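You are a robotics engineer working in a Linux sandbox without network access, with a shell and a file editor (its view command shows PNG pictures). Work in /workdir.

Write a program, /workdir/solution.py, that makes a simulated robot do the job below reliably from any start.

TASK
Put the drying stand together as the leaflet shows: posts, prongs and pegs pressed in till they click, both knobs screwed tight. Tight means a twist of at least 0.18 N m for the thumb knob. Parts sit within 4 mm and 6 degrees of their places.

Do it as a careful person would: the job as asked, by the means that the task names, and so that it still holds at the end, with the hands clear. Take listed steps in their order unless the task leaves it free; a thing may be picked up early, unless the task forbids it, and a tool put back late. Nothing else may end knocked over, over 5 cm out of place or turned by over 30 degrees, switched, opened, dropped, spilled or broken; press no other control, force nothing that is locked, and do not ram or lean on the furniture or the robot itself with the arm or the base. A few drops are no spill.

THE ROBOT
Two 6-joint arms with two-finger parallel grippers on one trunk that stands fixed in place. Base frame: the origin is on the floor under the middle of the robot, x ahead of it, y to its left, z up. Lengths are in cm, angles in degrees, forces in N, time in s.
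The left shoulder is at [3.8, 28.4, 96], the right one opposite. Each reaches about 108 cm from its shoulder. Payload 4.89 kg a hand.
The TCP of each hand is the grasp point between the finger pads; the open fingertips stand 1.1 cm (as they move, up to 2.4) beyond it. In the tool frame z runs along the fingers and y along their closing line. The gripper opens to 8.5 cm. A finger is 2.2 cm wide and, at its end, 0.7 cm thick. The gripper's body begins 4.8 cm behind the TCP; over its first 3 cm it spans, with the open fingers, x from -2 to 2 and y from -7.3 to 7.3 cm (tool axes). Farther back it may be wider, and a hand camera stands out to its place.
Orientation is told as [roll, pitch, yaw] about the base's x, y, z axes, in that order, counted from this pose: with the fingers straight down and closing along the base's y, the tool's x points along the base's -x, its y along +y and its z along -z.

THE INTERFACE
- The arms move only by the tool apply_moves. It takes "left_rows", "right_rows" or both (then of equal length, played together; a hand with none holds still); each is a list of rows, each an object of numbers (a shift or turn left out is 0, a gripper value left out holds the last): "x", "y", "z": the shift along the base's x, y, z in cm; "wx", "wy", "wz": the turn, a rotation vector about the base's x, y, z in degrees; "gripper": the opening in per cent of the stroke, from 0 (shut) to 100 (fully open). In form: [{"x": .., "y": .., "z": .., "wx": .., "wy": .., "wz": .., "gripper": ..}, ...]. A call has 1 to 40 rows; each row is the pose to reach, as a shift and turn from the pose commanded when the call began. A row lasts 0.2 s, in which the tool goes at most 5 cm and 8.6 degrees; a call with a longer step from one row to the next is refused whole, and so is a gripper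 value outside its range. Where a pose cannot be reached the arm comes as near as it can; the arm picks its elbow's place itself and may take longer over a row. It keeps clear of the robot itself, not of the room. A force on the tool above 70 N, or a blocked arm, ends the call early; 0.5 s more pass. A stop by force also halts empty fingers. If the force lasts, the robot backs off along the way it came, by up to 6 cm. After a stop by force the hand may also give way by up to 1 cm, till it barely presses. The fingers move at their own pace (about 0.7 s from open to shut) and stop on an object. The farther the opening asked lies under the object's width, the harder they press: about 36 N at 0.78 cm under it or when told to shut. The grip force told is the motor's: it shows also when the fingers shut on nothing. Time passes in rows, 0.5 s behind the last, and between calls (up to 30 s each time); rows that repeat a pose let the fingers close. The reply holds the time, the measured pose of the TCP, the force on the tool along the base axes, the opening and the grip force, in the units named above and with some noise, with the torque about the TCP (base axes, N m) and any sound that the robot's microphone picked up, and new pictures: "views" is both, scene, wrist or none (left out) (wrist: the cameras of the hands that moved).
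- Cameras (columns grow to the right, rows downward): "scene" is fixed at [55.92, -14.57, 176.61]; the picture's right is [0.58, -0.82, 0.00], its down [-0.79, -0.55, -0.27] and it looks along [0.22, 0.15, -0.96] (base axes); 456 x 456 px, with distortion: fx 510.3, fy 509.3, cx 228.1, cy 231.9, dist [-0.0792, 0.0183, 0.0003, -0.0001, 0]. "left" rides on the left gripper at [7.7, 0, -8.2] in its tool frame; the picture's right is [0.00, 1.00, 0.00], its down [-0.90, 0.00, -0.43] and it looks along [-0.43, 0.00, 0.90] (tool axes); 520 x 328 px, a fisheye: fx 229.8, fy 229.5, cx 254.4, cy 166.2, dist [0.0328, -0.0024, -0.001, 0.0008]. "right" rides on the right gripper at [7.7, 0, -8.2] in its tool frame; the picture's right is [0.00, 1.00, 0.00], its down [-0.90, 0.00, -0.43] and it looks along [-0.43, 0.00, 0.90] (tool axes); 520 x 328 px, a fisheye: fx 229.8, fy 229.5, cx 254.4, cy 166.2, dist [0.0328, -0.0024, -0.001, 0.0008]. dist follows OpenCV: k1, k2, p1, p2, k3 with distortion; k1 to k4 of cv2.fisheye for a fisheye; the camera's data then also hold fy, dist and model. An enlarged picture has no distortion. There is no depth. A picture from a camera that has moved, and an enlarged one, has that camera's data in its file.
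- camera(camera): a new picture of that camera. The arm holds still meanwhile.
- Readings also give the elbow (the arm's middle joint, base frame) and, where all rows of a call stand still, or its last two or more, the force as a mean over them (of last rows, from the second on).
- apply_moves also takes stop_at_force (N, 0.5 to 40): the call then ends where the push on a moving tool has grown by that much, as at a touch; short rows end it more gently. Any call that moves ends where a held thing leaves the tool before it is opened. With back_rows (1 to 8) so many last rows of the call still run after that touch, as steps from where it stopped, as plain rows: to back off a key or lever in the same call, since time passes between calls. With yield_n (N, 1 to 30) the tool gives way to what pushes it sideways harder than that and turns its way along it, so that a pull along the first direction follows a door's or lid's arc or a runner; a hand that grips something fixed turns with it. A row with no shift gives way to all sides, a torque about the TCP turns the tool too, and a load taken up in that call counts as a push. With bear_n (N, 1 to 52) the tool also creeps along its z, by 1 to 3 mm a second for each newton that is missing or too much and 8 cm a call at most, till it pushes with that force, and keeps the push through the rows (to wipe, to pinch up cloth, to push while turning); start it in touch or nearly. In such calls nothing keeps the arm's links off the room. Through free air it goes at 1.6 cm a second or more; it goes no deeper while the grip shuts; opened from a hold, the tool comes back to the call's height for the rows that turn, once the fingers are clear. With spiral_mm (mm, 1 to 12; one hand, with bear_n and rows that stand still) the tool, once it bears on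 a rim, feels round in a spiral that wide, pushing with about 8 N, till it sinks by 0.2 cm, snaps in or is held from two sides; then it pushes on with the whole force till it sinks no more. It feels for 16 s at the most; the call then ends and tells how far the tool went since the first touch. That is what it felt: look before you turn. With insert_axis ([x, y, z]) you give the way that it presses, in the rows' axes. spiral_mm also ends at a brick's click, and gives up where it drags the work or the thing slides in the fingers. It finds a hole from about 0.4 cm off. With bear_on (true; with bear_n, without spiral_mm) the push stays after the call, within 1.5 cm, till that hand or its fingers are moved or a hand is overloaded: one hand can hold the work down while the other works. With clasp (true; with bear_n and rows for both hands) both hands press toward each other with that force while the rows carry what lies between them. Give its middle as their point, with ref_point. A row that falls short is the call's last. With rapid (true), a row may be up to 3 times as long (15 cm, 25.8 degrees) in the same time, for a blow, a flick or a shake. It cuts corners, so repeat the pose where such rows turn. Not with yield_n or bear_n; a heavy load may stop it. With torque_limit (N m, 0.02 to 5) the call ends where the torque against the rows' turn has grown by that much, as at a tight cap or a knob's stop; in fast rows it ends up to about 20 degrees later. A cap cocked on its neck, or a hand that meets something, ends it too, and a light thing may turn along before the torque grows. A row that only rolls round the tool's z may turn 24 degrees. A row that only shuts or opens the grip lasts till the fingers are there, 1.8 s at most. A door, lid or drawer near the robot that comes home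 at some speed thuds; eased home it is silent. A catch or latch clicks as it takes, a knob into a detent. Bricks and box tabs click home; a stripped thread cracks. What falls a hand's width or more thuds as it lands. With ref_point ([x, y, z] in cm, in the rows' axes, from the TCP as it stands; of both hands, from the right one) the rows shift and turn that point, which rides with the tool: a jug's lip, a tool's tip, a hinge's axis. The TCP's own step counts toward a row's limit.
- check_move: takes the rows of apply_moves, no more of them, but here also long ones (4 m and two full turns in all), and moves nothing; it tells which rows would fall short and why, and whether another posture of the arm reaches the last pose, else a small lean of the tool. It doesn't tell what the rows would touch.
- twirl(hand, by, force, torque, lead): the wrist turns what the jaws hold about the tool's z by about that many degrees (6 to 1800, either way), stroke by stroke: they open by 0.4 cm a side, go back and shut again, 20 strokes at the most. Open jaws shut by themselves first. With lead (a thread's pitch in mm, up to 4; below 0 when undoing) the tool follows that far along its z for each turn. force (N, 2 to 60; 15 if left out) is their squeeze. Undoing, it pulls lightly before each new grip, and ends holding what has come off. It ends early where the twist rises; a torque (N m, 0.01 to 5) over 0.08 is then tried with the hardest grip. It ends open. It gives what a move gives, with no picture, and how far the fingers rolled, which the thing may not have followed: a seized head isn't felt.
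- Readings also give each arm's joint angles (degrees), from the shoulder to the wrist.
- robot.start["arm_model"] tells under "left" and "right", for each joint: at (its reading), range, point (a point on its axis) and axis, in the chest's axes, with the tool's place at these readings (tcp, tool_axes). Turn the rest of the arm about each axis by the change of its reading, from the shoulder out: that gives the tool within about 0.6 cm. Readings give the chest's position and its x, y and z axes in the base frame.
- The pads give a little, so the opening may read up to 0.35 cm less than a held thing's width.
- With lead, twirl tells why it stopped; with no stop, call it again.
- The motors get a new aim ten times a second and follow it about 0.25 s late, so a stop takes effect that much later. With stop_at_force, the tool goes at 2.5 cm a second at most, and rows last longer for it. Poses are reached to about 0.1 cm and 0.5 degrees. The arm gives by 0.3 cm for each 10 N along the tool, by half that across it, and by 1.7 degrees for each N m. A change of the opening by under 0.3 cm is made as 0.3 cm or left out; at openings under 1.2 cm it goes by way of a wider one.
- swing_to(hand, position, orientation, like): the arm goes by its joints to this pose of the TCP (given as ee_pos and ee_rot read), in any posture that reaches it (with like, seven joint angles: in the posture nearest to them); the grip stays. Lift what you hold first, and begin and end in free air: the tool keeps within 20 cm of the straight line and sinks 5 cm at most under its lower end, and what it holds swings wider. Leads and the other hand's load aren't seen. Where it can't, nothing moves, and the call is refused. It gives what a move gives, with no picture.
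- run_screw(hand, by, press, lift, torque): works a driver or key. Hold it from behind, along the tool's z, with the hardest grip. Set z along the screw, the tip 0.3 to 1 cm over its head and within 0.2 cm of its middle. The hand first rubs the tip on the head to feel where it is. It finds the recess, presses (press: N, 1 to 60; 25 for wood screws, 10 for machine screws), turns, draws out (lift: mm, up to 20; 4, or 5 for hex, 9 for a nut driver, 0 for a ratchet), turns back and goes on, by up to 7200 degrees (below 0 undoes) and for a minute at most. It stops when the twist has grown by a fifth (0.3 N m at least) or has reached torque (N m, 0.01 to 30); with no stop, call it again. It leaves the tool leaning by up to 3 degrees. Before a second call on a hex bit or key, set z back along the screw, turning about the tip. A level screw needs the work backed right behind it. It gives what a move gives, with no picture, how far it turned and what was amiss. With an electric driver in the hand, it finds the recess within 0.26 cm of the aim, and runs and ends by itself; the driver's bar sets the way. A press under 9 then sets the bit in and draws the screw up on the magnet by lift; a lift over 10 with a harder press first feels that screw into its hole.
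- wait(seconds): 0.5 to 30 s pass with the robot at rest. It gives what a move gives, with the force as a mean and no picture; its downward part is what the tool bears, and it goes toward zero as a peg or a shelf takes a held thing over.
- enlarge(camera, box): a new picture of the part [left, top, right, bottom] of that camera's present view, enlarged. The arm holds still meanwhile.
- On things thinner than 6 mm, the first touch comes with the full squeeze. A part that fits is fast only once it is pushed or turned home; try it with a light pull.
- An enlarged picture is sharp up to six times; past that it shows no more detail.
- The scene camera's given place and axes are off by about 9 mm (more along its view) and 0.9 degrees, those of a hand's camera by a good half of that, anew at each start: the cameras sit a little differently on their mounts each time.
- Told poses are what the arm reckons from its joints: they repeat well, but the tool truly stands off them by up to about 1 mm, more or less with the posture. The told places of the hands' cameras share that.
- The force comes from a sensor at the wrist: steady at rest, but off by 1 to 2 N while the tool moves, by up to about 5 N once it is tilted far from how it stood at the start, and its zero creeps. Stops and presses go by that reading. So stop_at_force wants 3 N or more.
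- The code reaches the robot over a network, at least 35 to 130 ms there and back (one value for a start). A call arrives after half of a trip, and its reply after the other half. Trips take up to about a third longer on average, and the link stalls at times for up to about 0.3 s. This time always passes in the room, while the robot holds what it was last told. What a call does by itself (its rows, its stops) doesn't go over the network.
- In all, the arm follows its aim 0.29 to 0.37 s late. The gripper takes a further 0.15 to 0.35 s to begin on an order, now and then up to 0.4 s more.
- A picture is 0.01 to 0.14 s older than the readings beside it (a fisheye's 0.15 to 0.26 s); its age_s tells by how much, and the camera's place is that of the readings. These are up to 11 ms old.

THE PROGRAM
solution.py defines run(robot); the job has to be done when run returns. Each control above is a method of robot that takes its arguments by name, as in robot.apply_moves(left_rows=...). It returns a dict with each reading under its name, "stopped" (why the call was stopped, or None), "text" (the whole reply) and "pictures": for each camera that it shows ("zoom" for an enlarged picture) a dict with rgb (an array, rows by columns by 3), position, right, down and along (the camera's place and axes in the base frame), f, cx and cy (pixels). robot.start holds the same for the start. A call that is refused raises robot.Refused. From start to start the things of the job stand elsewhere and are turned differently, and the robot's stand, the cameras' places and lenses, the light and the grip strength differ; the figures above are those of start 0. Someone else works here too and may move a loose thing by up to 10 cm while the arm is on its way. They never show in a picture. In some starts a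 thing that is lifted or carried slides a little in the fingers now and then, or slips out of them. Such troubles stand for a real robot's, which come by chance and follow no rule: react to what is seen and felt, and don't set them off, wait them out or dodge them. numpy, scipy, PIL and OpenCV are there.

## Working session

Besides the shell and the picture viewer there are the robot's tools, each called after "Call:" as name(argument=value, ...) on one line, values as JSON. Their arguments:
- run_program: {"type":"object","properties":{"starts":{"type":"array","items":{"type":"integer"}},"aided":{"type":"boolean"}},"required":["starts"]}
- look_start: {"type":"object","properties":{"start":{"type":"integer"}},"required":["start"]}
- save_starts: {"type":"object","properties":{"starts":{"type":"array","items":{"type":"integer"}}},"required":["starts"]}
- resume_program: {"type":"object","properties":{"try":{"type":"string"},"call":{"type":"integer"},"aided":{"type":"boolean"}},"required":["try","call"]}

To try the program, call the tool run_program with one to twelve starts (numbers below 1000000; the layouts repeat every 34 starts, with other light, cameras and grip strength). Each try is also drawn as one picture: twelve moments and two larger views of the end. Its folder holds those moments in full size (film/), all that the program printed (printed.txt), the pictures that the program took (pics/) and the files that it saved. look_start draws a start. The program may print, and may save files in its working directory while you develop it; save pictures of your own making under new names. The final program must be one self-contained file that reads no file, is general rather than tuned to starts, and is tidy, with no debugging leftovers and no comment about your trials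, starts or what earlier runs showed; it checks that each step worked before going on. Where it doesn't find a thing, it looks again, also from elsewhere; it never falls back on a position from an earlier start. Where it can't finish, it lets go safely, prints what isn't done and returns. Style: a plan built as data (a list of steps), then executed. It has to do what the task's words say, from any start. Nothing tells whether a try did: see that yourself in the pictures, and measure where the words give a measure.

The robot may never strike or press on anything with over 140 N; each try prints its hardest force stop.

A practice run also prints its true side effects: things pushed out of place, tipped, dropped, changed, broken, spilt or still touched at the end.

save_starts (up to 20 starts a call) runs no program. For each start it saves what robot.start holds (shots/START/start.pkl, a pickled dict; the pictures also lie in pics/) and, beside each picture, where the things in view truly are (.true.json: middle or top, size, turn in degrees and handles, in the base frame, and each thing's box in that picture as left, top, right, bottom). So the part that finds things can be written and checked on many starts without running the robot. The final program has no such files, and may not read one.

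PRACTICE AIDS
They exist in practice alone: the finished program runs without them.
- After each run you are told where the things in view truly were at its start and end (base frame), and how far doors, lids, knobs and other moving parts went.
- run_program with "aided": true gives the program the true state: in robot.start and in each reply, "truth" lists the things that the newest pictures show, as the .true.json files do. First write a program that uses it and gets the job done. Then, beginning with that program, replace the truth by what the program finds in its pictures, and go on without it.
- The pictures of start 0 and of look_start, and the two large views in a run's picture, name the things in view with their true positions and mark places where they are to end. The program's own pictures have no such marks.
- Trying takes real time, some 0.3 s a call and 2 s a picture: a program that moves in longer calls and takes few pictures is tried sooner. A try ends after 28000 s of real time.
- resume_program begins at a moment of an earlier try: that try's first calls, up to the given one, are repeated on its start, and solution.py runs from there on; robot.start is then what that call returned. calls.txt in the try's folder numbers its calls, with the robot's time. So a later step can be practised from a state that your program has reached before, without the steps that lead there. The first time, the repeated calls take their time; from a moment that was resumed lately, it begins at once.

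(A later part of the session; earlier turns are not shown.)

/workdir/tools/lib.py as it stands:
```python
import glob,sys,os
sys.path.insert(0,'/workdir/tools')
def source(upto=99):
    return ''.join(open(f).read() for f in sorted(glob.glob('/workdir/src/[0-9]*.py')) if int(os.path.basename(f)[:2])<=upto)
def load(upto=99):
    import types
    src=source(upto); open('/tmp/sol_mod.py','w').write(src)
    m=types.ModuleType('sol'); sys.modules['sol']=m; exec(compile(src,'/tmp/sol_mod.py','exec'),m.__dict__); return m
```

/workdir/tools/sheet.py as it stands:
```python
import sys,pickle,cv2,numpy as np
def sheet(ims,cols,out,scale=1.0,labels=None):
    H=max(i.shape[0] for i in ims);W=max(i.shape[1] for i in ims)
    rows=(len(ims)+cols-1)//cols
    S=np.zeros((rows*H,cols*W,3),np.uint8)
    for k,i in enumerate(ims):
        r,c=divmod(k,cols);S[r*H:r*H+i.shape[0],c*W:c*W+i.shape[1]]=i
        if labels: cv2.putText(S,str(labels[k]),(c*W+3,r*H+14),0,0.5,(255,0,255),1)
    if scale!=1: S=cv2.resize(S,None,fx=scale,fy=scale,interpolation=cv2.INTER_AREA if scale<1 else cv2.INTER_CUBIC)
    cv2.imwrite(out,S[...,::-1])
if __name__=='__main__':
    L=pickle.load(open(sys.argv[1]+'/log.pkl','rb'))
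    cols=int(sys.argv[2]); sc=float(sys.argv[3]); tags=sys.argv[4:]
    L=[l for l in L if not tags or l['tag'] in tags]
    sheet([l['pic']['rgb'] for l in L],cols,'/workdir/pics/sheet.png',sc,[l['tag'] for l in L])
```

```bash
cd /workdir; cat runs/017_start2/log.txt | head -80 | cut -c1-220
```

```text
2 t4 == post 1
22 t46 found base(80.44,18.56,73.91 y7.3 t0.0) T[80.6, 18.7, 76.1] z74.0 y7 t0 q [0.51 0.39 0.36 0.89 0.89]
26 t56 found board(82.27,-16.59,74.03 y-90.0 t0.0) T[82.5, -16.5, 75.3] z74.0 y-90 t0 q [0.30 0.78 0.09 0.96 0.88]
26 t56 found leaflet(102.32,0.47,74.32 y-85.7 t1.0) T[112.3, 1.3, 87.3] z74.0 y-86 t0 q [0.97 0.59 0.66 0.59 0.56]
32 t73  measure rail(76.07,-16.73,75.17 y89.9 t0.0) -> [0.67 rail(75.99,-16.64,75.84 y90.0 t0.0)]
32 t73 found rail(75.99,-16.64,75.84 y90.0 t0.0) T[76.2, -16.5, 76.4] z75.8 y-90 t0 q [0.67 0.22 0.67 0.67 0.67]
38 t86  measure holder(81.30,-6.57,74.53 y0.7 t0.1) -> [0.65 holder(81.11,-6.62,74.82 y-7.0 t0.0)]
38 t86 found holder(81.11,-6.62,74.82 y-7.0 t0.0) T[81.3, -6.5, 79.2] z74.8 y180 t0 q [0.74 0.65 0.70 0.35 0.38]
44 t98  measure knob(69.53,-17.59,74.51 y0.1 t0.0) -> [0.78 knob(69.51,-17.36,74.01 y4.1 t0.0)]
44 t98 found knob(69.51,-17.36,74.01 y4.1 t0.0) T[69.7, -17.3, 75.0] z74.0 y67 t0 q [0.35 0.38 0.92 0.00 0.78]
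50 t110  measure knob(69.30,-16.79,77.49 y0.1 t0.0) -> [0.87 knob(69.52,-17.48,74.18 y3.4 t6.2)]
50 t110 found knob(69.52,-17.48,74.18 y3.4 t6.2) T[69.7, -17.3, 75.0] z74.0 y67 t0 q [0.00 0.74 0.85 0.74 0.87]
50 t110  plan post [left 1.47 tilt 31.00 [-0.29 0.00 15.68]] 0.2s
50 t110  plan post [left 1.92 tilt 31.00 [-0.29 0.00 16.88]] 0.2s
59 t130   load hoverq 0.89 q [0.91 0.79] dfoot [-0.10 0.04 -0.02] rot [-0.13 0.38 -0.03] post(87.57,-4.27,77.60 y-89.8 t0.4) T[87.6, -4.0, 87.0] z77.5 y-90 t0 gap 1.81
62 t136   load hoverq 0.79 q [0.86 0.87] dfoot [0.12 -0.02 -0.05] rot [-0.07 -0.10 -0.00] post(91.60,24.72,79.76 y7.5 t0.0) T[91.5, 24.7, 89.2] z79.6 y7 t0 gap 1.81
62 t136   lined q [0.93 0.83] base(80.57,18.61,73.92 y7.4 t0.0) sweep 0.00 turn [-0.01 -0.04 -0.14]
65 t146   down rim 2.70 -> 0.31 lat [0.00 -0.03] F [1.20 1.30 0.10] T [-0.14 0.07 -0.08]
66 t147    push 9 z 90.65 F [0.81 1.17 2.74]
67 t149    push 14 z 90.64 F [0.22 1.88 6.46]
68 t150    push 19 z 90.65 F [-0.27 2.19 8.35]
69 t152    push 23 z 90.64 F [-0.18 1.33 9.82]
70 t153    push 26 z 90.63 F [-0.62 1.11 11.20]
71 t155    push 28 z 90.61 F [-0.88 1.20 11.08]
72 t157    push 28 z 90.59 F [-0.27 1.21 10.39]
74 t160    push -7 z 90.81 F [2.13 2.32 -1.51]
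75 t161   fast False
76 t165 TROUBLE the post does not click
77 t166 == post 1
80 t168   load hoverq 0.83 q [0.88 0.88] dfoot [0.23 0.00 -0.03] rot [0.02 -0.51 -0.00] post(91.62,24.67,79.76 y7.5 t0.5) T[91.7, 24.7, 89.1] z79.6 y8 t1 gap 1.81
82 t171   lined q [0.94 0.84] base(80.57,18.60,73.93 y7.4 t0.0) sweep 0.00 turn [0.00 0.05 0.28]
85 t181   down rim 2.70 -> 0.29 lat [0.04 -0.01] F [1.50 0.90 -0.40] T [-0.10 0.05 -0.08]
86 t182    push 9 z 90.60 F [1.26 0.85 2.42]
87 t184    push 14 z 90.60 F [1.03 0.89 5.57]
88 t185    push 19 z 90.59 F [0.44 1.21 7.57]
89 t187    push 23 z 90.60 F [-0.17 1.69 9.56]
90 t188    push 26 z 90.63 F [-0.30 1.79 10.54]
91 t190    push 28 z 90.60 F [-0.71 1.63 10.47]
92 t192    push 28 z 90.56 F [-0.77 1.64 10.54]
94 t195    push -7 z 90.80 F [2.14 2.28 -1.46]
95 t196   fast False
96 t200 TROUBLE the post does not click
97 t202 == post 1
100 t203   load hoverq 0.84 q [0.90 0.91] dfoot [0.10 0.01 -0.02] rot [0.04 -0.20 -0.01] post(91.75,24.61,79.79 y7.1 t0.1) T[91.8, 24.7, 89.2] z79.6 y7 t1 gap 1.81
100 t203   lined q [0.89 0.88] base(80.56,18.58,73.94 y7.4 t0.0) sweep 0.00 turn [0.07 -0.14 0.28]
103 t213   down rim 2.70 -> 0.31 lat [0.01 -0.02] F [0.80 1.50 -0.30] T [-0.11 -0.04 -0.12]
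104 t215    push 9 z 90.61 F [0.56 1.72 2.48]
105 t216    push 14 z 90.60 F [0.49 1.74 4.27]
106 t218    push 19 z 90.60 F [-0.17 2.22 7.45]
107 t219    push 23 z 90.58 F [-0.46 2.68 9.05]
108 t221    push 26 z 90.58 F [-0.79 2.86 10.59]
109 t222    push 28 z 90.58 F [-0.82 2.96 10.76]
110 t224    push 28 z 90.58 F [-0.76 2.52 10.95]
112 t227    push -7 z 90.76 F [2.02 3.27 -1.73]
113 t228   fast False
114 t232 TROUBLE the post does not click
115 t234 == post 1
118 t235   load hoverq 0.88 q [0.88 0.87] dfoot [-0.02 -0.02 -0.01] rot [-0.05 0.14 -0.01] post(91.85,24.66,79.78 y7.1 t0.0) T[91.9, 24.7, 89.1] z79.6 y7 t1 gap 1.81
118 t235   lined q [0.90 0.88] base(80.55,18.59,73.94 y7.4 t0.0) sweep 0.00 turn [-0.01 -0.01 0.23]
121 t245   down rim 2.70 -> 0.32 lat [0.05 -0.02] F [1.60 0.60 0.80] T [-0.06 0.15 -0.06]
122 t247    push 9 z 90.62 F [1.10 0.85 3.53]
123 t248    push 14 z 90.61 F [-0.03 1.36 6.28]
124 t250    push 19 z 90.59 F [-0.75 1.88 8.00]
125 t252    push 23 z 90.58 F [-1.00 2.07 9.66]
126 t253    push 26 z 90.58 F [-0.94 2.17 11.21]
127 t255    push 28 z 90.58 F [-0.99 2.23 11.31]
128 t256    push 28 z 90.59 F [-0.98 2.27 11.39]
130 t259    push -7 z 90.77 F [1.88 3.28 -1.83]
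131 t261   fast False
132 t265 TROUBLE the post does not click
133 t266 == post 1
136 t268   load hoverq 0.88 q [0.89 0.91] dfoot [0.03 0.01 -0.01] rot [0.03 -0.02 -0.01] post(91.78,24.61,79.78 y7.2 t0.0) T[91.8, 24.7, 89.1] z79.6 y7 t1 gap 1.81
136 t268   lined q [0.88 0.88] base(80.55,18.53,73.95 y7.3 t0.0) sweep 0.00 turn [0.03 -0.03 0.16]
139 t278   down rim 2.70 -> 0.31 lat [0.05 -0.03] F [1.20 2.20 0.80] T [-0.13 0.04 -0.13]
140 t279    push 9 z 90.60 F [0.89 2.16 3.29]
141 t281    push 14 z 90.59 F [0.75 2.18 4.97]
142 t282    push 19 z 90.59 F [0.03 2.90 8.15]
143 t284    push 23 z 90.58 F [-0.20 3.14 9.86]
144 t286    push 26 z 90.61 F [-0.12 3.29 11.37]
145 t287    push 28 z 90.61 F [-0.35 3.36 11.62]
```

```bash
cd /workdir; cat runs/017_start8/log.txt | head -120 | cut -c1-220
```

```text
2 t4 == post 1
22 t46 found base(83.16,25.56,73.95 y-90.9 t0.0) T[83.2, 25.5, 76.1] z74.0 y-91 t0 q [0.37 0.51 0.31 0.95 0.95]
26 t57 found board(82.45,-11.43,74.02 y-90.1 t0.0) T[82.5, -11.5, 75.3] z74.0 y-90 t0 q [0.43 0.84 0.06 0.95 0.86]
26 t57 found leaflet(100.66,15.29,74.40 y-90.9 t0.6) T[110.5, 15.0, 87.3] z74.0 y-91 t0 q [0.98 0.59 0.55 0.55 0.56]
32 t74  measure rail(75.30,-22.62,75.09 y86.2 t0.0) -> [0.78 rail(75.22,-23.15,75.50 y87.3 t6.2)]
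32 t74 found rail(75.22,-23.15,75.50 y87.3 t6.2) T[75.3, -23.3, 76.1] z74.0 y-93 t6 q [0.27 0.25 0.78 0.78 0.78]
38 t86  measure holder(82.48,-2.35,74.60 y0.1 t0.0) -> [0.70 holder(82.34,-2.42,74.82 y-7.9 t0.0)]
38 t86 found holder(82.34,-2.42,74.82 y-7.9 t0.0) T[82.4, -2.5, 79.2] z74.8 y79 t0 q [0.45 0.70 0.72 0.34 0.48]
44 t99  measure knob(82.90,-13.16,77.49 y-0.0 t0.0) -> [0.69 knob(83.24,-13.44,74.83 y-3.6 t0.0)]
44 t99 found knob(83.24,-13.44,74.83 y-3.6 t0.0) T[83.3, -13.5, 75.8] z74.8 y-65 t0 q [0.00 0.69 0.71 0.54 0.74]
50 t112  measure knob(82.90,-13.16,77.49 y-0.0 t0.0) -> [0.77 knob(83.23,-13.43,74.83 y-0.9 t0.0)]
50 t112 found knob(83.23,-13.43,74.83 y-0.9 t0.0) T[83.3, -13.5, 75.8] z74.8 y-65 t0 q [0.00 0.77 0.80 0.68 0.80]
50 t112  plan post [left 1.21 tilt 22.00 [-0.21 0.00 15.72]] 0.1s
50 t112  plan post [left 1.88 tilt 31.00 [-0.29 0.00 16.88]] 0.3s
59 t132   load hoverq 0.86 q [0.91 0.89] dfoot [-0.15 -0.00 -0.01] rot [-0.10 0.47 -0.01] post(87.63,0.86,77.61 y-90.1 t0.4) T[87.7, 1.0, 87.1] z77.6 y-90 t0 gap 1.80
62 t137   load hoverq 0.89 q [0.89 0.89] dfoot [-0.05 -0.05 -0.04] rot [-0.09 0.31 -0.01] post(87.71,13.57,79.85 y-0.8 t0.5) T[87.6, 13.5, 89.2] z79.7 y-1 t0 gap 1.80
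62 t137   lined q [0.95 0.95] base(83.21,25.54,73.98 y-90.9 t0.0) sweep 0.00 turn [0.04 0.46 -0.05]
65 t147   down rim 2.70 -> 0.29 lat [-0.02 -0.03] F [-0.10 0.80 1.10] T [-0.10 -0.06 -0.01]
66 t148    push 9 z 90.72 F [-0.86 0.21 3.56]
67 t150    push 14 z 90.68 F [-1.33 0.20 6.84]
68 t151    push 19 z 90.66 F [-2.20 0.45 9.37]
69 t153    push 23 z 90.67 F [-2.79 0.69 10.65]
70 t154    push 26 z 90.68 F [-3.18 0.62 10.76]
71 t156    push 28 z 90.64 F [-2.92 0.81 12.48]
72 t157    push 28 z 90.64 F [-3.52 0.71 13.01]
74 t160    push -7 z 90.83 F [0.18 0.18 0.09]
75 t162   fast False
76 t166 TROUBLE the post does not click
77 t167 == post 1
80 t168   load hoverq 0.95 q [0.89 0.92] dfoot [0.37 0.06 -0.01] rot [0.27 -1.09 -0.02] post(87.29,13.54,79.74 y-0.9 t1.0) T[87.5, 13.5, 89.2] z79.6 y-1 t2 gap 1.80
82 t172   lined q [0.96 0.91] base(83.17,25.56,73.98 y-90.9 t0.0) sweep 0.00 turn [0.12 0.06 -0.05]
85 t181   down rim 2.70 -> 0.25 lat [0.04 -0.02] F [0.30 -0.20 1.70] T [-0.01 0.01 0.03]
86 t183    push 9 z 90.67 F [-0.62 -0.46 4.19]
87 t184    push 14 z 90.67 F [-2.03 -0.17 7.25]
88 t186    push 19 z 90.66 F [-2.56 0.28 8.38]
89 t187    push 23 z 90.64 F [-2.32 0.24 9.77]
90 t189    push 26 z 90.62 F [-3.17 0.92 11.41]
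91 t190    push 28 z 90.61 F [-4.99 1.21 13.22]
92 t192    push 28 z 90.61 F [-6.68 1.44 13.36]
94 t195    push -7 z 90.63 F [-1.93 -0.10 -3.38]
95 t197   fast True
99 t203   sits True 0.94 T[87.7, 13.4, 84.4] z74.9 y-1 t0
99 t203 == post 2
99 t203  plan post [left 0.67 tilt 22.00 [-0.21 0.00 15.72]] 0.1s
107 t217   load hoverq 0.93 q [0.92 0.92] dfoot [0.09 0.01 -0.01] rot [0.16 -0.25 0.01] post(87.67,-3.97,77.62 y0.2 t0.4) T[87.7, -4.0, 87.1] z77.6 y-90 t0 gap 1.80
110 t222   load hoverq 0.92 q [0.86 0.78] dfoot [-0.11 -0.04 -0.03] rot [-0.05 0.64 -0.02] post(88.07,37.62,79.83 y-0.6 t0.6) T[88.0, 37.5, 89.3] z79.7 y-91 t0 gap 1.80
114 t228   lined q [0.93 0.97] base(83.21,25.54,73.97 y-90.7 t0.0) sweep 0.00 turn [0.05 0.07 -0.30]
117 t237   down rim 2.70 -> 0.20 lat [0.08 -0.03] F [0.30 0.40 1.60] T [-0.06 0.02 0.02]
118 t239    push 9 z 90.67 F [-0.34 -0.13 4.14]
119 t240    push 14 z 90.66 F [-1.22 -0.42 7.27]
120 t242    push 19 z 90.64 F [-1.52 -1.04 9.36]
121 t244    push 23 z 90.65 F [-2.20 -0.61 10.74]
122 t245    push 26 z 90.60 F [-1.91 -0.63 12.38]
123 t247    push 28 z 90.60 F [-3.86 -0.22 14.29]
124 t248    push 28 z 90.60 F [-5.69 -0.15 14.52]
126 t251    push -7 z 90.61 F [-2.09 -0.98 -2.59]
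127 t253   fast True
131 t259   sits True 0.93 T[88.0, 37.4, 84.4] z74.9 y-91 t0
131 t259 == rail
131 t259  plan rail [left 1.69 tilt 12.00 [-7.00 0.00 2.30]] 0.2s
139 t276   load hoverq 0.79 q [0.60 0.60] dfoot [-0.10 0.03 0.02] rot [0.00 -0.03 0.10] rail(75.22,-23.27,78.30 y-92.6 t5.9) T[75.3, -23.3, 78.8] z76.8 y-93 t6 gap 2.20
142 t282   load hoverq 0.60 q [0.58 0.54] dfoot [0.03 0.04 0.15] rot [0.00 -1.47 0.09] rail(87.85,25.59,95.22 y-90.6 t1.6) T[88.0, 25.6, 95.6] z94.4 y-90 t3 gap 2.20
148 t291   lined q [0.54 0.97] base(83.20,25.48,73.96 y-90.8 t0.0) sweep 0.00 turn [-0.46 -0.02 -0.06]
151 t299   down rim 2.00 -> 0.27 lat [0.06 -0.09] F [0.70 2.30 1.30] T [-0.27 0.13 -0.02]
152 t299   load hoverq 0.97 q [0.64 0.65] dfoot [-0.08 -0.00 -0.01] rot [-0.00 0.21 -0.03] rail(87.85,25.24,92.05 y-90.8 t0.3) T[87.9, 25.4, 92.5] z91.9 y-91 t0 gap 2.20
156 t306   sits True 0.73 T[88.0, 25.4, 92.5] z91.9 y-91 t0
156 t306 == knob 1
156 t306  plan knob None 0.2s
156 t306  plan knob None 0.2s
156 t306  plan knob None 0.2s
156 t306  plan knob None 0.2s
156 t306  plan knob None 0.2s
156 t306  plan knob None 0.2s
156 t306  plan knob None 0.2s
156 t306  plan knob None 0.2s
156 t306  plan knob None 0.2s
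156 t306  plan knob None 0.2s
156 t306  plan knob None 0.2s
156 t306  plan knob None 0.2s
156 t306  plan knob None 0.2s
156 t306  plan knob None 0.2s
156 t306  plan knob None 0.2s
156 t306  plan knob None 0.2s
156 t306  plan knob None 0.2s
156 t306  plan knob None 0.2s
156 t306  plan knob None 0.2s
156 t306  plan knob None 0.2s
156 t306  plan knob None 0.2s
156 t306  plan knob None 0.2s
156 t306 TROUBLE no way to take the knob to its place
156 t306 == knob 1
164 t326  measure knob(82.89,-13.15,77.49 y-0.1 t0.0) -> [0.75 knob(83.24,-13.43,74.83 y-1.7 t0.0)]
164 t326 found knob(83.24,-13.43,74.83 y-1.7 t0.0) T[83.3, -13.5, 75.8] z74.8 y-65 t0 q [0.00 0.75 0.60 0.58 0.64]
170 t340  measure knob(82.89,-13.15,77.49 y-0.1 t0.0) -> [0.88 knob(83.27,-13.46,74.99 y5.6 t4.1)]
170 t340 found knob(83.27,-13.46,74.99 y5.6 t4.1) T[83.3, -13.5, 75.8] z74.8 y-65 t0 q [0.00 0.77 0.88 0.73 0.85]
170 t340  plan knob None 0.2s
170 t340  plan knob None 0.2s
170 t340  plan knob None 0.2s
170 t340  plan knob None 0.2s
170 t340  plan knob None 0.2s
170 t340  plan knob None 0.2s
170 t340  plan knob None 0.2s
170 t340  plan knob None 0.2s
170 t340  plan knob None 0.2s
170 t340  plan knob None 0.2s
170 t340  plan knob None 0.2s
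170 t340  plan knob None 0.2s
170 t340  plan knob None 0.2s
170 t340  plan knob None 0.2s
170 t340  plan knob None 0.2s
170 t340  plan knob None 0.2s
170 t340  plan knob None 0.2s
170 t340  plan knob None 0.2s
170 t340  plan knob None 0.2s
170 t340  plan knob None 0.2s
170 t340  plan knob None 0.2s
170 t340  plan knob None 0.2s
170 t340 TROUBLE no way to take the knob to its place
170 t340 == knob 1
178 t361  measure knob(82.87,-13.14,77.53 y-0.0 t0.0) -> [0.74 knob(83.23,-13.41,74.83 y-3.3 t0.0)]
```

```bash
cd /workdir; cat runs/017_start0/log.txt | grep -v "push\b" | sed -n '1,200p' | cut -c1-200 | awk '!/plan knob None/ || !s[$0]++'
```

```text
2 t4 == post 1
22 t46 found base(81.50,21.32,73.97 y-90.6 t0.0) T[81.4, 21.4, 76.1] z74.0 y-91 t0 q [0.54 0.35 0.37 0.93 0.93]
30 t68 found board(82.68,-16.58,74.02 y-89.9 t0.0) T[82.5, -16.5, 75.3] z74.0 y-90 t0 q [0.08 0.14 0.82 1.00 0.87]
30 t68 found leaflet(101.95,3.25,74.41 y-76.4 t0.9) T[111.4, 5.7, 87.3] z74.0 y-76 t0 q [0.98 0.55 0.54 0.39 0.59]
36 t84  measure rail(76.43,-16.60,75.23 y90.0 t0.0) -> [0.66 rail(76.34,-16.62,75.81 y90.2 t0.0)]
36 t84 found rail(76.34,-16.62,75.81 y90.2 t0.0) T[76.2, -16.5, 76.4] z75.8 y-90 t0 q [0.66 0.19 0.66 0.66 0.66]
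42 t97  measure holder(82.59,-1.92,74.61 y0.1 t0.1) -> [0.64 holder(82.41,-2.12,74.80 y-11.4 t0.0)]
42 t97 found holder(82.41,-2.12,74.80 y-11.4 t0.0) T[82.3, -2.0, 79.2] z74.8 y1 t0 q [0.54 0.64 0.68 0.48 0.47]
48 t109  measure knob(70.71,-14.81,74.48 y-0.0 t0.0) -> [0.80 knob(70.71,-14.82,74.00 y0.4 t0.0)]
48 t109 found knob(70.71,-14.82,74.00 y0.4 t0.0) T[70.6, -14.7, 75.0] z74.0 y-93 t0 q [0.47 0.94 0.00 0.00 0.80]
54 t121  measure knob(70.37,-14.82,77.47 y-0.0 t0.0) -> [0.78 knob(70.71,-14.83,74.00 y0.8 t0.0)]
54 t121 found knob(70.71,-14.83,74.00 y0.8 t0.0) T[70.6, -14.7, 75.0] z74.0 y-93 t0 q [0.00 0.78 0.79 0.81 0.76]
54 t121  plan post [right 1.49 tilt 22.00 [-0.21 0.00 15.72]] 0.2s
54 t121  plan post [right 1.49 tilt 22.00 [-0.21 0.00 15.72]] 0.2s
62 t137   load hoverq 0.95 q [0.66 0.57] dfoot [-0.02 0.14 0.01] rot [-0.08 0.01 0.01] post(87.96,-4.20,77.64 y90.0 t0.1) T[87.8, -4.0, 87.1] z77.6 y-90 t0 gap 1.81
65 t143   load hoverq 0.57 q [0.84 0.89] dfoot [-0.44 -0.13 0.01] rot [-0.11 1.21 0.00] post(86.33,9.34,79.79 y-0.6 t1.1) T[86.1, 9.4, 89.2] z79.7 y179 t0 gap 1.81
67 t146   lined q [0.89 0.90] base(81.49,21.34,73.93 y-90.4 t0.0) sweep 0.00 turn [-0.12 -0.19 -0.17]
70 t156   down rim 2.70 -> 0.23 lat [0.10 0.02] F [0.80 -1.90 0.40] T [0.29 0.02 0.10]
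80 t171   fast True
84 t178   sits True 0.93 T[85.8, 9.4, 84.4] z74.9 y180 t0
84 t178 == post 2
84 t178  plan post [left 0.85 tilt 31.00 [-0.29 0.00 15.68]] 0.1s
93 t200   load hoverq 0.92 q [0.89 0.88] dfoot [-0.15 0.06 -0.01] rot [0.09 0.65 -0.01] post(87.93,-9.08,77.59 y0.2 t0.4) T[87.7, -9.0, 87.1] z77.6 y-90 t0 gap 1.81
96 t204   load hoverq 0.88 q [0.81 0.75] dfoot [-0.09 -0.03 -0.06] rot [-0.08 0.47 -0.01] post(86.29,33.41,79.75 y-0.4 t0.6) T[86.0, 33.4, 89.2] z79.7 y-91 t0 gap 1.81
98 t208   lined q [0.78 0.88] base(81.59,21.34,73.95 y-90.5 t0.0) sweep 0.00 turn [0.17 -0.19 -0.10]
101 t217   down rim 2.70 -> 0.28 lat [0.02 0.03] F [0.00 0.00 0.20] T [0.00 -0.07 -0.01]
111 t232   fast False
112 t236 TROUBLE the post does not click
113 t238 == post 2
116 t239   load hoverq 0.88 q [0.86 0.87] dfoot [0.22 0.01 -0.04] rot [0.00 -0.54 -0.02] post(85.98,33.23,79.75 y-0.4 t0.7) T[86.0, 33.3, 89.2] z79.6 y-90 t2 gap 1.81
118 t242   lined q [0.89 0.76] base(81.54,21.33,73.96 y-90.5 t0.0) sweep 0.00 turn [-0.26 0.07 0.27]
121 t252   down rim 2.70 -> 0.27 lat [0.07 -0.02] F [0.50 0.20 0.00] T [0.05 -0.12 -0.03]
131 t267   fast False
132 t270 TROUBLE the post does not click
133 t272 == post 2
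136 t273   load hoverq 0.76 q [0.87 0.66] dfoot [0.18 -0.06 -0.04] rot [-0.08 -0.55 -0.01] post(86.06,33.38,79.78 y-0.8 t0.6) T[86.1, 33.4, 89.1] z79.6 y-91 t2 gap 1.81
138 t276   lined q [0.89 0.79] base(81.55,21.35,73.98 y-90.5 t0.0) sweep 0.00 turn [-0.00 -0.09 -0.43]
141 t286   down rim 2.70 -> 0.29 lat [-0.05 0.01] F [0.60 0.40 0.30] T [0.03 0.02 -0.03]
151 t301   fast False
152 t305 TROUBLE the post does not click
153 t306 == post 2
156 t308   load hoverq 0.79 q [0.89 0.88] dfoot [0.04 0.02 -0.03] rot [-0.06 -0.11 -0.02] post(86.23,33.32,79.79 y-0.6 t0.1) T[86.2, 33.4, 89.1] z79.6 y-91 t1 gap 1.81
156 t308   lined q [0.92 0.84] base(81.55,21.33,73.99 y-90.5 t0.0) sweep 0.00 turn [-0.15 -0.01 0.12]
159 t318   down rim 2.70 -> 0.32 lat [-0.13 0.03] F [0.20 -0.10 0.00] T [0.04 -0.13 -0.01]
169 t333   fast False
170 t337 TROUBLE the post does not click
171 t338 == post 2
174 t340   load hoverq 0.84 q [0.86 0.85] dfoot [0.09 -0.00 -0.02] rot [0.04 -0.31 -0.01] post(86.06,33.24,79.78 y-0.6 t0.5) T[86.1, 33.3, 89.1] z79.6 y-91 t2 gap 1.81
176 t343   lined q [0.92 0.74] base(81.55,21.34,74.00 y-90.6 t0.0) sweep 0.00 turn [-0.28 0.28 0.04]
179 t352   down rim 2.70 -> 0.51 lat [-0.03 -0.04] F [0.70 0.10 0.10] T [0.13 -0.07 0.00]
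189 t367   fast True
193 t374   sits True 0.94 T[86.1, 33.3, 84.4] z74.9 y-91 t0
193 t374 == rail
193 t374  plan rail [left 0.74 tilt 0.00 [-5.00 0.00 2.12]] 0.0s
200 t390 !! None stopped in row 10 (left hand): the held thing left the tool; the commanded pose is now the measured one
200 t390 TROUBLE stopped in row 10 (left hand): the held thing left the tool; the commanded pose is now the measured one
201 t392 == rail
209 t410  measure rail(76.57,-16.41,75.25 y90.3 t0.0) -> [0.69 rail(76.48,-16.41,75.79 y90.5 t0.0)]
209 t410 found rail(76.48,-16.41,75.79 y90.5 t0.0) T[76.3, -16.3, 76.4] z75.8 y-90 t0 q [0.69 0.22 0.70 0.70 0.70]
209 t410  plan rail [left 0.75 tilt 0.00 [-5.00 0.00 2.12]] 0.0s
218 t432   load hoverq 0.58 q [0.52 0.43] dfoot [0.00 -0.08 -0.00] rot [-0.01 0.14 0.40] rail(76.50,-16.44,78.58 y-89.9 t0.2) T[76.4, -16.3, 79.1] z78.5 y-90 t0 gap 2.20
221 t437   load hoverq 0.43 q [0.51 0.51] dfoot [0.02 -0.03 0.01] rot [-0.00 -0.19 -0.04] rail(86.20,21.34,95.39 y-90.5 t0.4) T[86.1, 21.5, 95.9] z95.3 y-90 t0 gap 2.20
223 t441   lined q [0.51 0.95] base(81.52,21.27,73.99 y-90.6 t0.0) sweep 0.00 turn [0.13 -0.02 -0.06]
226 t449   down rim 2.00 -> 0.17 lat [-0.03 -0.01] F [-0.50 0.20 0.40] T [0.04 -0.07 -0.01]
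227 t449   load hoverq 0.95 q [0.60 0.59] dfoot [-0.04 0.01 -0.03] rot [-0.00 0.25 -0.07] rail(86.07,21.18,92.00 y-90.5 t0.3) T[86.0, 21.4, 92.5] z91.9 y-90 t0 gap 2.20
231 t456   sits True 0.68 T[86.0, 21.4, 92.5] z91.9 y-90 t0
231 t456 == knob 1
231 t456  plan knob None 0.1s
231 t456  plan knob None 0.2s
231 t456 TROUBLE no way to take the knob to its place
231 t456 == knob 1
239 t475  measure knob(70.72,-14.80,74.48 y-0.0 t0.0) -> [0.84 knob(70.74,-14.82,74.00 y0.9 t0.0)]
239 t475 found knob(70.74,-14.82,74.00 y0.9 t0.0) T[70.6, -14.7, 75.0] z74.0 y-93 t0 q [0.68 0.95 0.00 0.00 0.84]
245 t487  measure knob(79.91,-14.80,77.48 y0.0 t0.0) -> [0.78 knob(80.34,-14.75,74.83 y4.6 t0.0)]
245 t487 found knob(80.34,-14.75,74.83 y4.6 t0.0) T[80.2, -14.7, 75.8] z74.8 y178 t0 q [0.00 0.78 0.78 0.78 0.68]
245 t487  plan knob [left 2.79 tilt 0.00 [0.00 0.00 2.72]] 0.4s
245 t487  plan knob [left 3.11 tilt 12.00 [-0.28 0.00 2.90]] 0.4s
254 t508   load hoverq 0.88 q [0.83 0.81] dfoot [-0.02 -0.03 0.00] rot [0.00 0.03 -0.00] knob(70.80,-14.77,76.80 y-29.0 t0.2) T[70.5, -14.7, 77.9] z76.8 y-93 t0 gap 2.96
257 t515   load hoverq 0.81 q [0.68 0.56] dfoot [0.12 -0.03 0.07] rot [0.01 -0.25 0.00] knob(86.04,9.15,96.04 y149.6 t0.5) T[86.2, 9.1, 97.2] z96.2 y85 t0 gap 2.96
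257 t515   lined q [0.56 0.87] base(81.47,21.33,73.99 y-90.6 t0.0) sweep 270 turn [0.32 0.37 -0.25]
260 t522   down rim 0.80 -> 0.80 lat [-0.02 -0.04] F [0.10 0.20 0.70] T [-0.03 0.04 0.00]
261 t530    stroke 270 270 z 96.46 F [0.00 -0.30 0.50] tw 0.02 gap 2.96
264 t534   fast False
265 t536 TROUBLE the knob has not caught its thread
266 t537 == knob 1
269 t546   load hoverq 0.87 q [0.64 0.69] dfoot [-0.05 0.01 0.00] rot [-0.00 -0.01 -0.00] knob(85.87,9.25,96.11 y149.4 t0.4) T[86.1, 9.2, 97.2] z96.2 y85 t1 gap 2.96
269 t546   lined q [0.69 0.94] base(81.46,21.34,73.98 y-90.7 t0.0) sweep 270 turn [0.34 0.02 -0.07]
272 t552   down rim 0.80 -> 0.82 lat [-0.02 0.03] F [0.40 -0.40 1.20] T [0.04 0.06 0.00]
273 t560    stroke 270 270 z 96.48 F [0.00 -0.10 0.00] tw 0.03 gap 2.93
276 t564   fast False
277 t566 TROUBLE the knob has not caught its thread
278 t568 == knob 1
281 t576   load hoverq 0.94 q [0.66 0.69] dfoot [0.03 0.02 0.02] rot [0.02 -0.10 -0.01] knob(85.95,9.24,96.04 y149.4 t0.4) T[86.2, 9.2, 97.2] z96.1 y84 t1 gap 2.93
281 t576   lined q [0.69 0.92] base(81.48,21.35,73.98 y-90.7 t0.0) sweep 270 turn [0.32 0.03 -0.08]
284 t582   down rim 0.80 -> 0.80 lat [0.01 0.02] F [-0.20 -0.40 1.20] T [0.06 -0.02 0.00]
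285 t590    stroke 270 270 z 96.45 F [-0.70 0.00 0.00] tw 0.03 gap 2.93
288 t595   fast False
289 t596 TROUBLE the knob has not caught its thread
290 t598 == knob 1
293 t606   load hoverq 0.92 q [0.66 0.64] dfoot [-0.03 -0.02 0.01] rot [0.02 -0.06 -0.00] knob(85.91,9.21,96.08 y149.2 t0.4) T[86.1, 9.2, 97.2] z96.2 y84 t1 gap 2.93
293 t606   lined q [0.64 0.94] base(81.48,21.34,73.97 y-90.7 t0.0) sweep 270 turn [0.30 0.23 0.11]
296 t613   down rim 0.80 -> 0.80 lat [-0.04 0.01] F [-0.20 -0.50 1.20] T [0.05 -0.02 0.01]
297 t622    stroke 270 270 z 96.48 F [-1.20 0.60 0.30] tw 0.01 gap 2.93
300 t626   fast False
301 t628 TROUBLE the knob has not caught its thread
302 t630 == knob 1
305 t636   load hoverq 0.94 q [0.67 0.68] dfoot [-0.06 0.07 0.00] rot [0.00 0.13 -0.02] knob(85.97,9.29,96.06 y89.4 t0.5) T[86.0, 9.0, 97.2] z96.2 y23 t1 gap 2.93
309 t642   lined q [0.68 0.80] base(81.52,21.41,73.97 y-90.7 t0.0) sweep 270 turn [0.03 -0.18 -0.10]
312 t647   down rim 0.80 -> 3.21 lat [0.09 -0.11] F [0.40 -0.60 1.30] T [0.05 0.01 0.01]
313 t648 TROUBLE the knob has not landed on its stud
315 t653 !! None stopped in row 11 (left hand): the force on the tool passed its limit at 98 N (the readings are from after the stop); the commanded pose is now the measured one
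315 t653 TROUBLE stopped in row 11 (left hand): the force on the tool passed its limit at 98 N (the readings are from after the stop); the commanded pose is now the measured one
```

View /workdir/runs/017_start0/film.png

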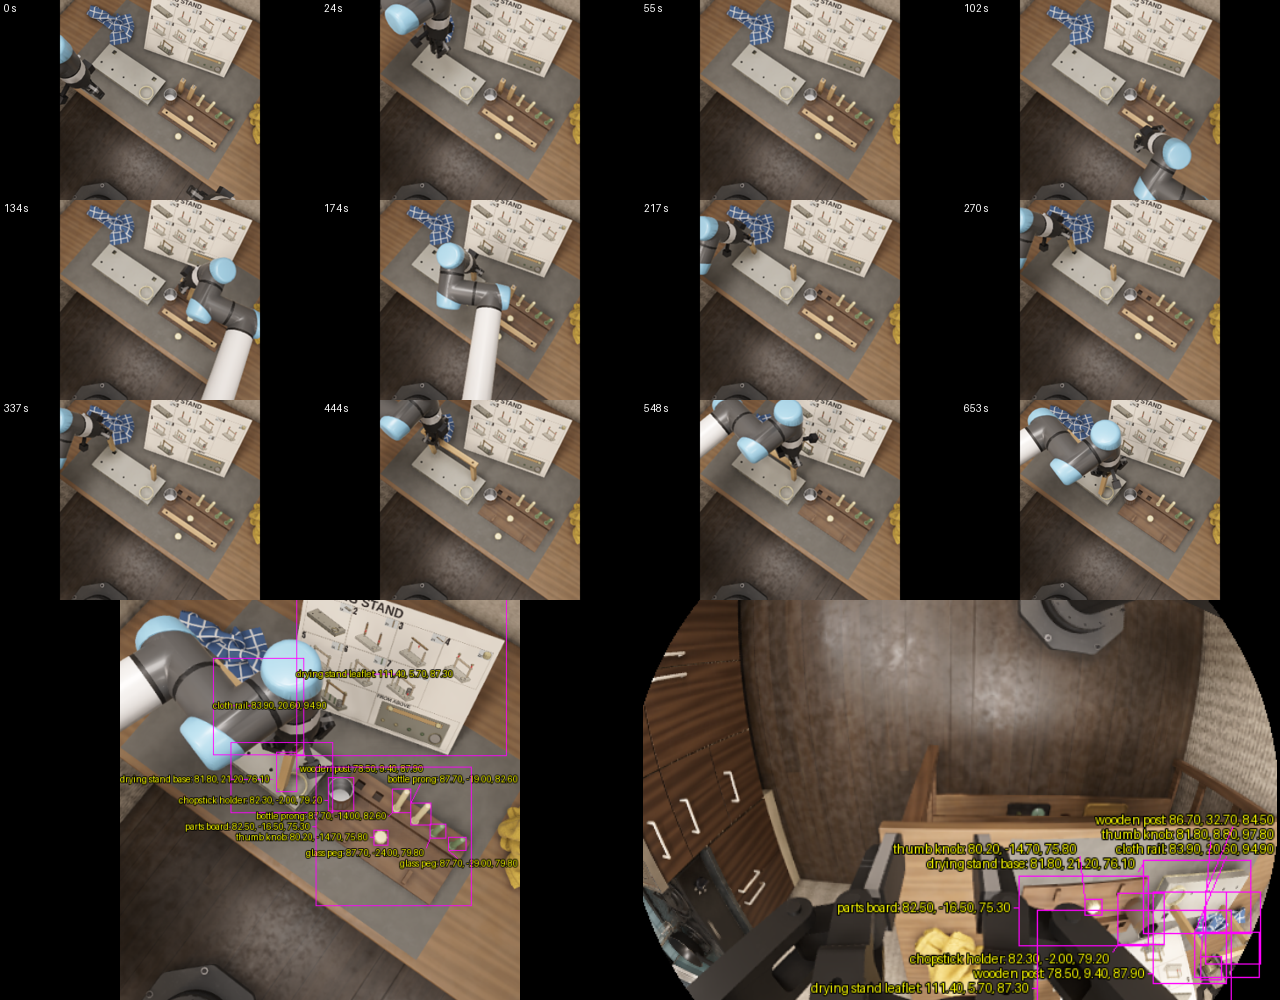

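```bash
cd /workdir; cat tools/rec.py; cat > tools/calls.py <<'EOF'
import sys,pickle,numpy as np
def recs(d):
    f=open(f'/workdir/runs/{d}/rec.pkl','rb'); out=[]
    while True:
        try: out.append(pickle.load(f))
        except EOFError: return out
if __name__=='__main__':
    R=recs(sys.argv[1]); a,b=int(sys.argv[2]),int(sys.argv[3])
    for i in range(a,b+1):
        n,k,r=R[i]
        h='left' if 'left_rows' in k else 'right' if 'right_rows' in k else k.get('hand')
        if not h: print(i,n,k); continue
        rows=k.get(h+'_rows',[{}]); o={x:y for x,y in k.items() if 'rows' not in x}
        print(i,'t%.1f'%r['time'],h[0],len(rows),{x:round(y,2) for x,y in rows[-1].items() if abs(y)>0.005},o,'P',r[h+'_ee_pos'],'R',r[h+'_ee_rot'],'F',r[h+'_contact_force'],r.get(h+'_mean force',''),'T',r[h+'_ft_torque'],'g',r[h+'_finger_gap'],r.get('heard',''),(r['stopped'] or '')[:60])
EOF
python tools/calls.py 017_start2 63 76
```

```text
from lib import *
import pickle,cv2,numpy as np
from sheet import sheet
def records(d):
    out=[]
    with open(d+'/rec.pkl','rb') as f:
        while True:
            try: n,k,r=pickle.load(f)
            except EOFError: return out
            for p in r['pictures'].values(): p['rgb']=cv2.imdecode(p['rgb'],1)
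            out.append((n,k,r))
def views(S,d):
    """all pictures of a run as Views (index, cam, view, reply)"""
    R=records(d); rb=type('R',(),{'start':R[0][2]}); b=S.Body(rb); V=[]
    for i,(n,k,r) in enumerate(R[1:],1):
        if 'left_ee_pos' in r: b.readings=r
        for c,p in r['pictures'].items():
            cam=k.get('camera',c); v=S.View(p,b.cameras[cam],b.screens()); v.rgb=p['rgb']; v.cam=cam; v.index=i; v.truth=r.get('truth'); v.tools={h:b.tool(h) for h in S.HANDS}; V.append(v)
    return b,V
def overlay(S,v,things,only=None,scale=1,col=(255,0,255),crop=None):
    im=cv2.resize(v.rgb,None,fx=scale,fy=scale,interpolation=cv2.INTER_CUBIC); U=[]
    for t in only or things:
        far=S.length(t.middle-v.eye)
        e=S.visible_outline(t,v,things,max(5*far/v.focal[0]/scale,t.shape.girth/200))
        if len(e):
            u=(v.pixels(S.place(t.pose,e.points))+.5)*scale-.5; U.append(u)
            for x,y in u: cv2.circle(im,(int(round(x)),int(round(y))),0,col,-1)
    if crop and U:
        c=np.vstack(U); c=((c.min(0)+c.max(0))/2).astype(int); x=max(0,min(c[0]-crop//2,im.shape[1]-crop)); y=max(0,min(c[1]-crop//2,im.shape[0]-crop)); im=im[y:y+crop,x:x+crop]
    return im
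63 t138.1 l 6 {'x': 0.28, 'y': -0.01, 'z': -1.44} {'stop_at_force': 8.0} P [91.75, 24.69, 93.89] R [-0.2, -30.7, 7.6] F [0.9, 1.2, -0.2]  T [-0.14, 0.15, -0.07] g 1.81  
64 t139.7 l 4 {'x': -0.07, 'y': 0.06, 'z': -0.45} {'stop_at_force': 8.0} P [91.69, 24.73, 93.49] R [-0.2, -30.7, 7.6] F [0.9, 1.0, -1.3]  T [-0.13, 0.04, -0.08] g 1.81  
65 t145.7 l 30 {'z': -3.45} {'stop_at_force': 4.0} P [91.68, 24.72, 90.65] R [-0.2, -30.7, 7.6] F [1.2, 1.3, 0.1]  T [-0.14, 0.07, -0.08] g 1.81  stopped in row 27 (left hand): the force on the tool changed
66 t147.2 l 4 {'x': 0.07, 'y': -0.02, 'z': -0.24} {} P [91.67, 24.72, 90.65] R [-0.2, -30.8, 7.6] F [0.8, 1.2, 2.8] [0.81, 1.17, 2.74] T [-0.12, 0.11, -0.08] g 1.81  
67 t148.8 l 4 {'x': 0.02, 'z': -0.13} {} P [91.72, 24.68, 90.64] R [0.0, -30.7, 7.5] F [0.4, 1.8, 6.6] [0.22, 1.88, 6.46] T [-0.05, 0.28, -0.09] g 1.81  
68 t150.3 l 4 {'x': 0.08, 'y': -0.04, 'z': -0.14} {} P [91.74, 24.68, 90.65] R [0.1, -30.7, 7.4] F [-0.2, 2.2, 8.4] [-0.27, 2.19, 8.35] T [-0.01, 0.3, -0.09] g 1.81  
69 t151.9 l 4 {'x': 0.05, 'z': -0.09} {} P [91.81, 24.71, 90.64] R [-0.1, -30.7, 7.5] F [-0.2, 1.3, 9.7] [-0.18, 1.33, 9.82] T [-0.01, 0.3, -0.06] g 1.81  
70 t153.4 l 4 {'x': 0.09, 'y': 0.03, 'z': -0.09} {} P [91.91, 24.71, 90.63] R [-0.1, -30.8, 7.5] F [-0.4, 1.2, 11.3] [-0.62, 1.11, 11.2] T [-0.03, 0.29, -0.06] g 1.81  
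71 t155.0 l 4 {'x': 0.11, 'z': -0.06} {} P [92.0, 24.74, 90.61] R [0.0, -30.8, 7.5] F [-0.6, 1.7, 11.1] [-0.88, 1.2, 11.08] T [0.02, 0.27, -0.08] g 1.81  
72 t156.6 l 4 {'x': 0.09, 'y': 0.03, 'z': -0.02} {} P [92.08, 24.73, 90.59] R [-0.1, -30.8, 7.5] F [0.1, 1.1, 10.4] [-0.27, 1.21, 10.39] T [0.02, 0.31, -0.07] g 1.81  
73 t158.1 l 4 {'x': -0.1, 'y': -0.03, 'z': 0.71} {} P [92.08, 24.74, 90.62] R [-0.1, -30.8, 7.5] F [1.5, 1.1, 0.0] [1.55, 1.07, 0.4] T [0.0, 0.02, -0.05] g 1.81  
74 t159.7 l 4 {'x': -0.05, 'z': 0.21} {} P [92.06, 24.68, 90.81] R [0.1, -30.9, 7.4] F [1.9, 2.3, -1.8] [2.13, 2.32, -1.51] T [0.06, 0.0, -0.09] g 1.81  
75 t161.2 l 4 {'x': 0.03, 'y': -0.05, 'z': 0.01} {} P [92.06, 24.68, 90.81] R [0.1, -30.9, 7.4] F [2.1, 2.4, -1.6] [2.07, 2.5, -1.58] T [0.04, 0.04, -0.11] g 1.81  
76 t165.0 l 15 {'z': 4.7} {'stop_at_force': 12} P [92.05, 24.64, 95.48] R [-0.2, -30.7, 7.6] F [0.9, 0.7, -0.6]  T [-0.09, 0.09, -0.07] g 1.81  
```

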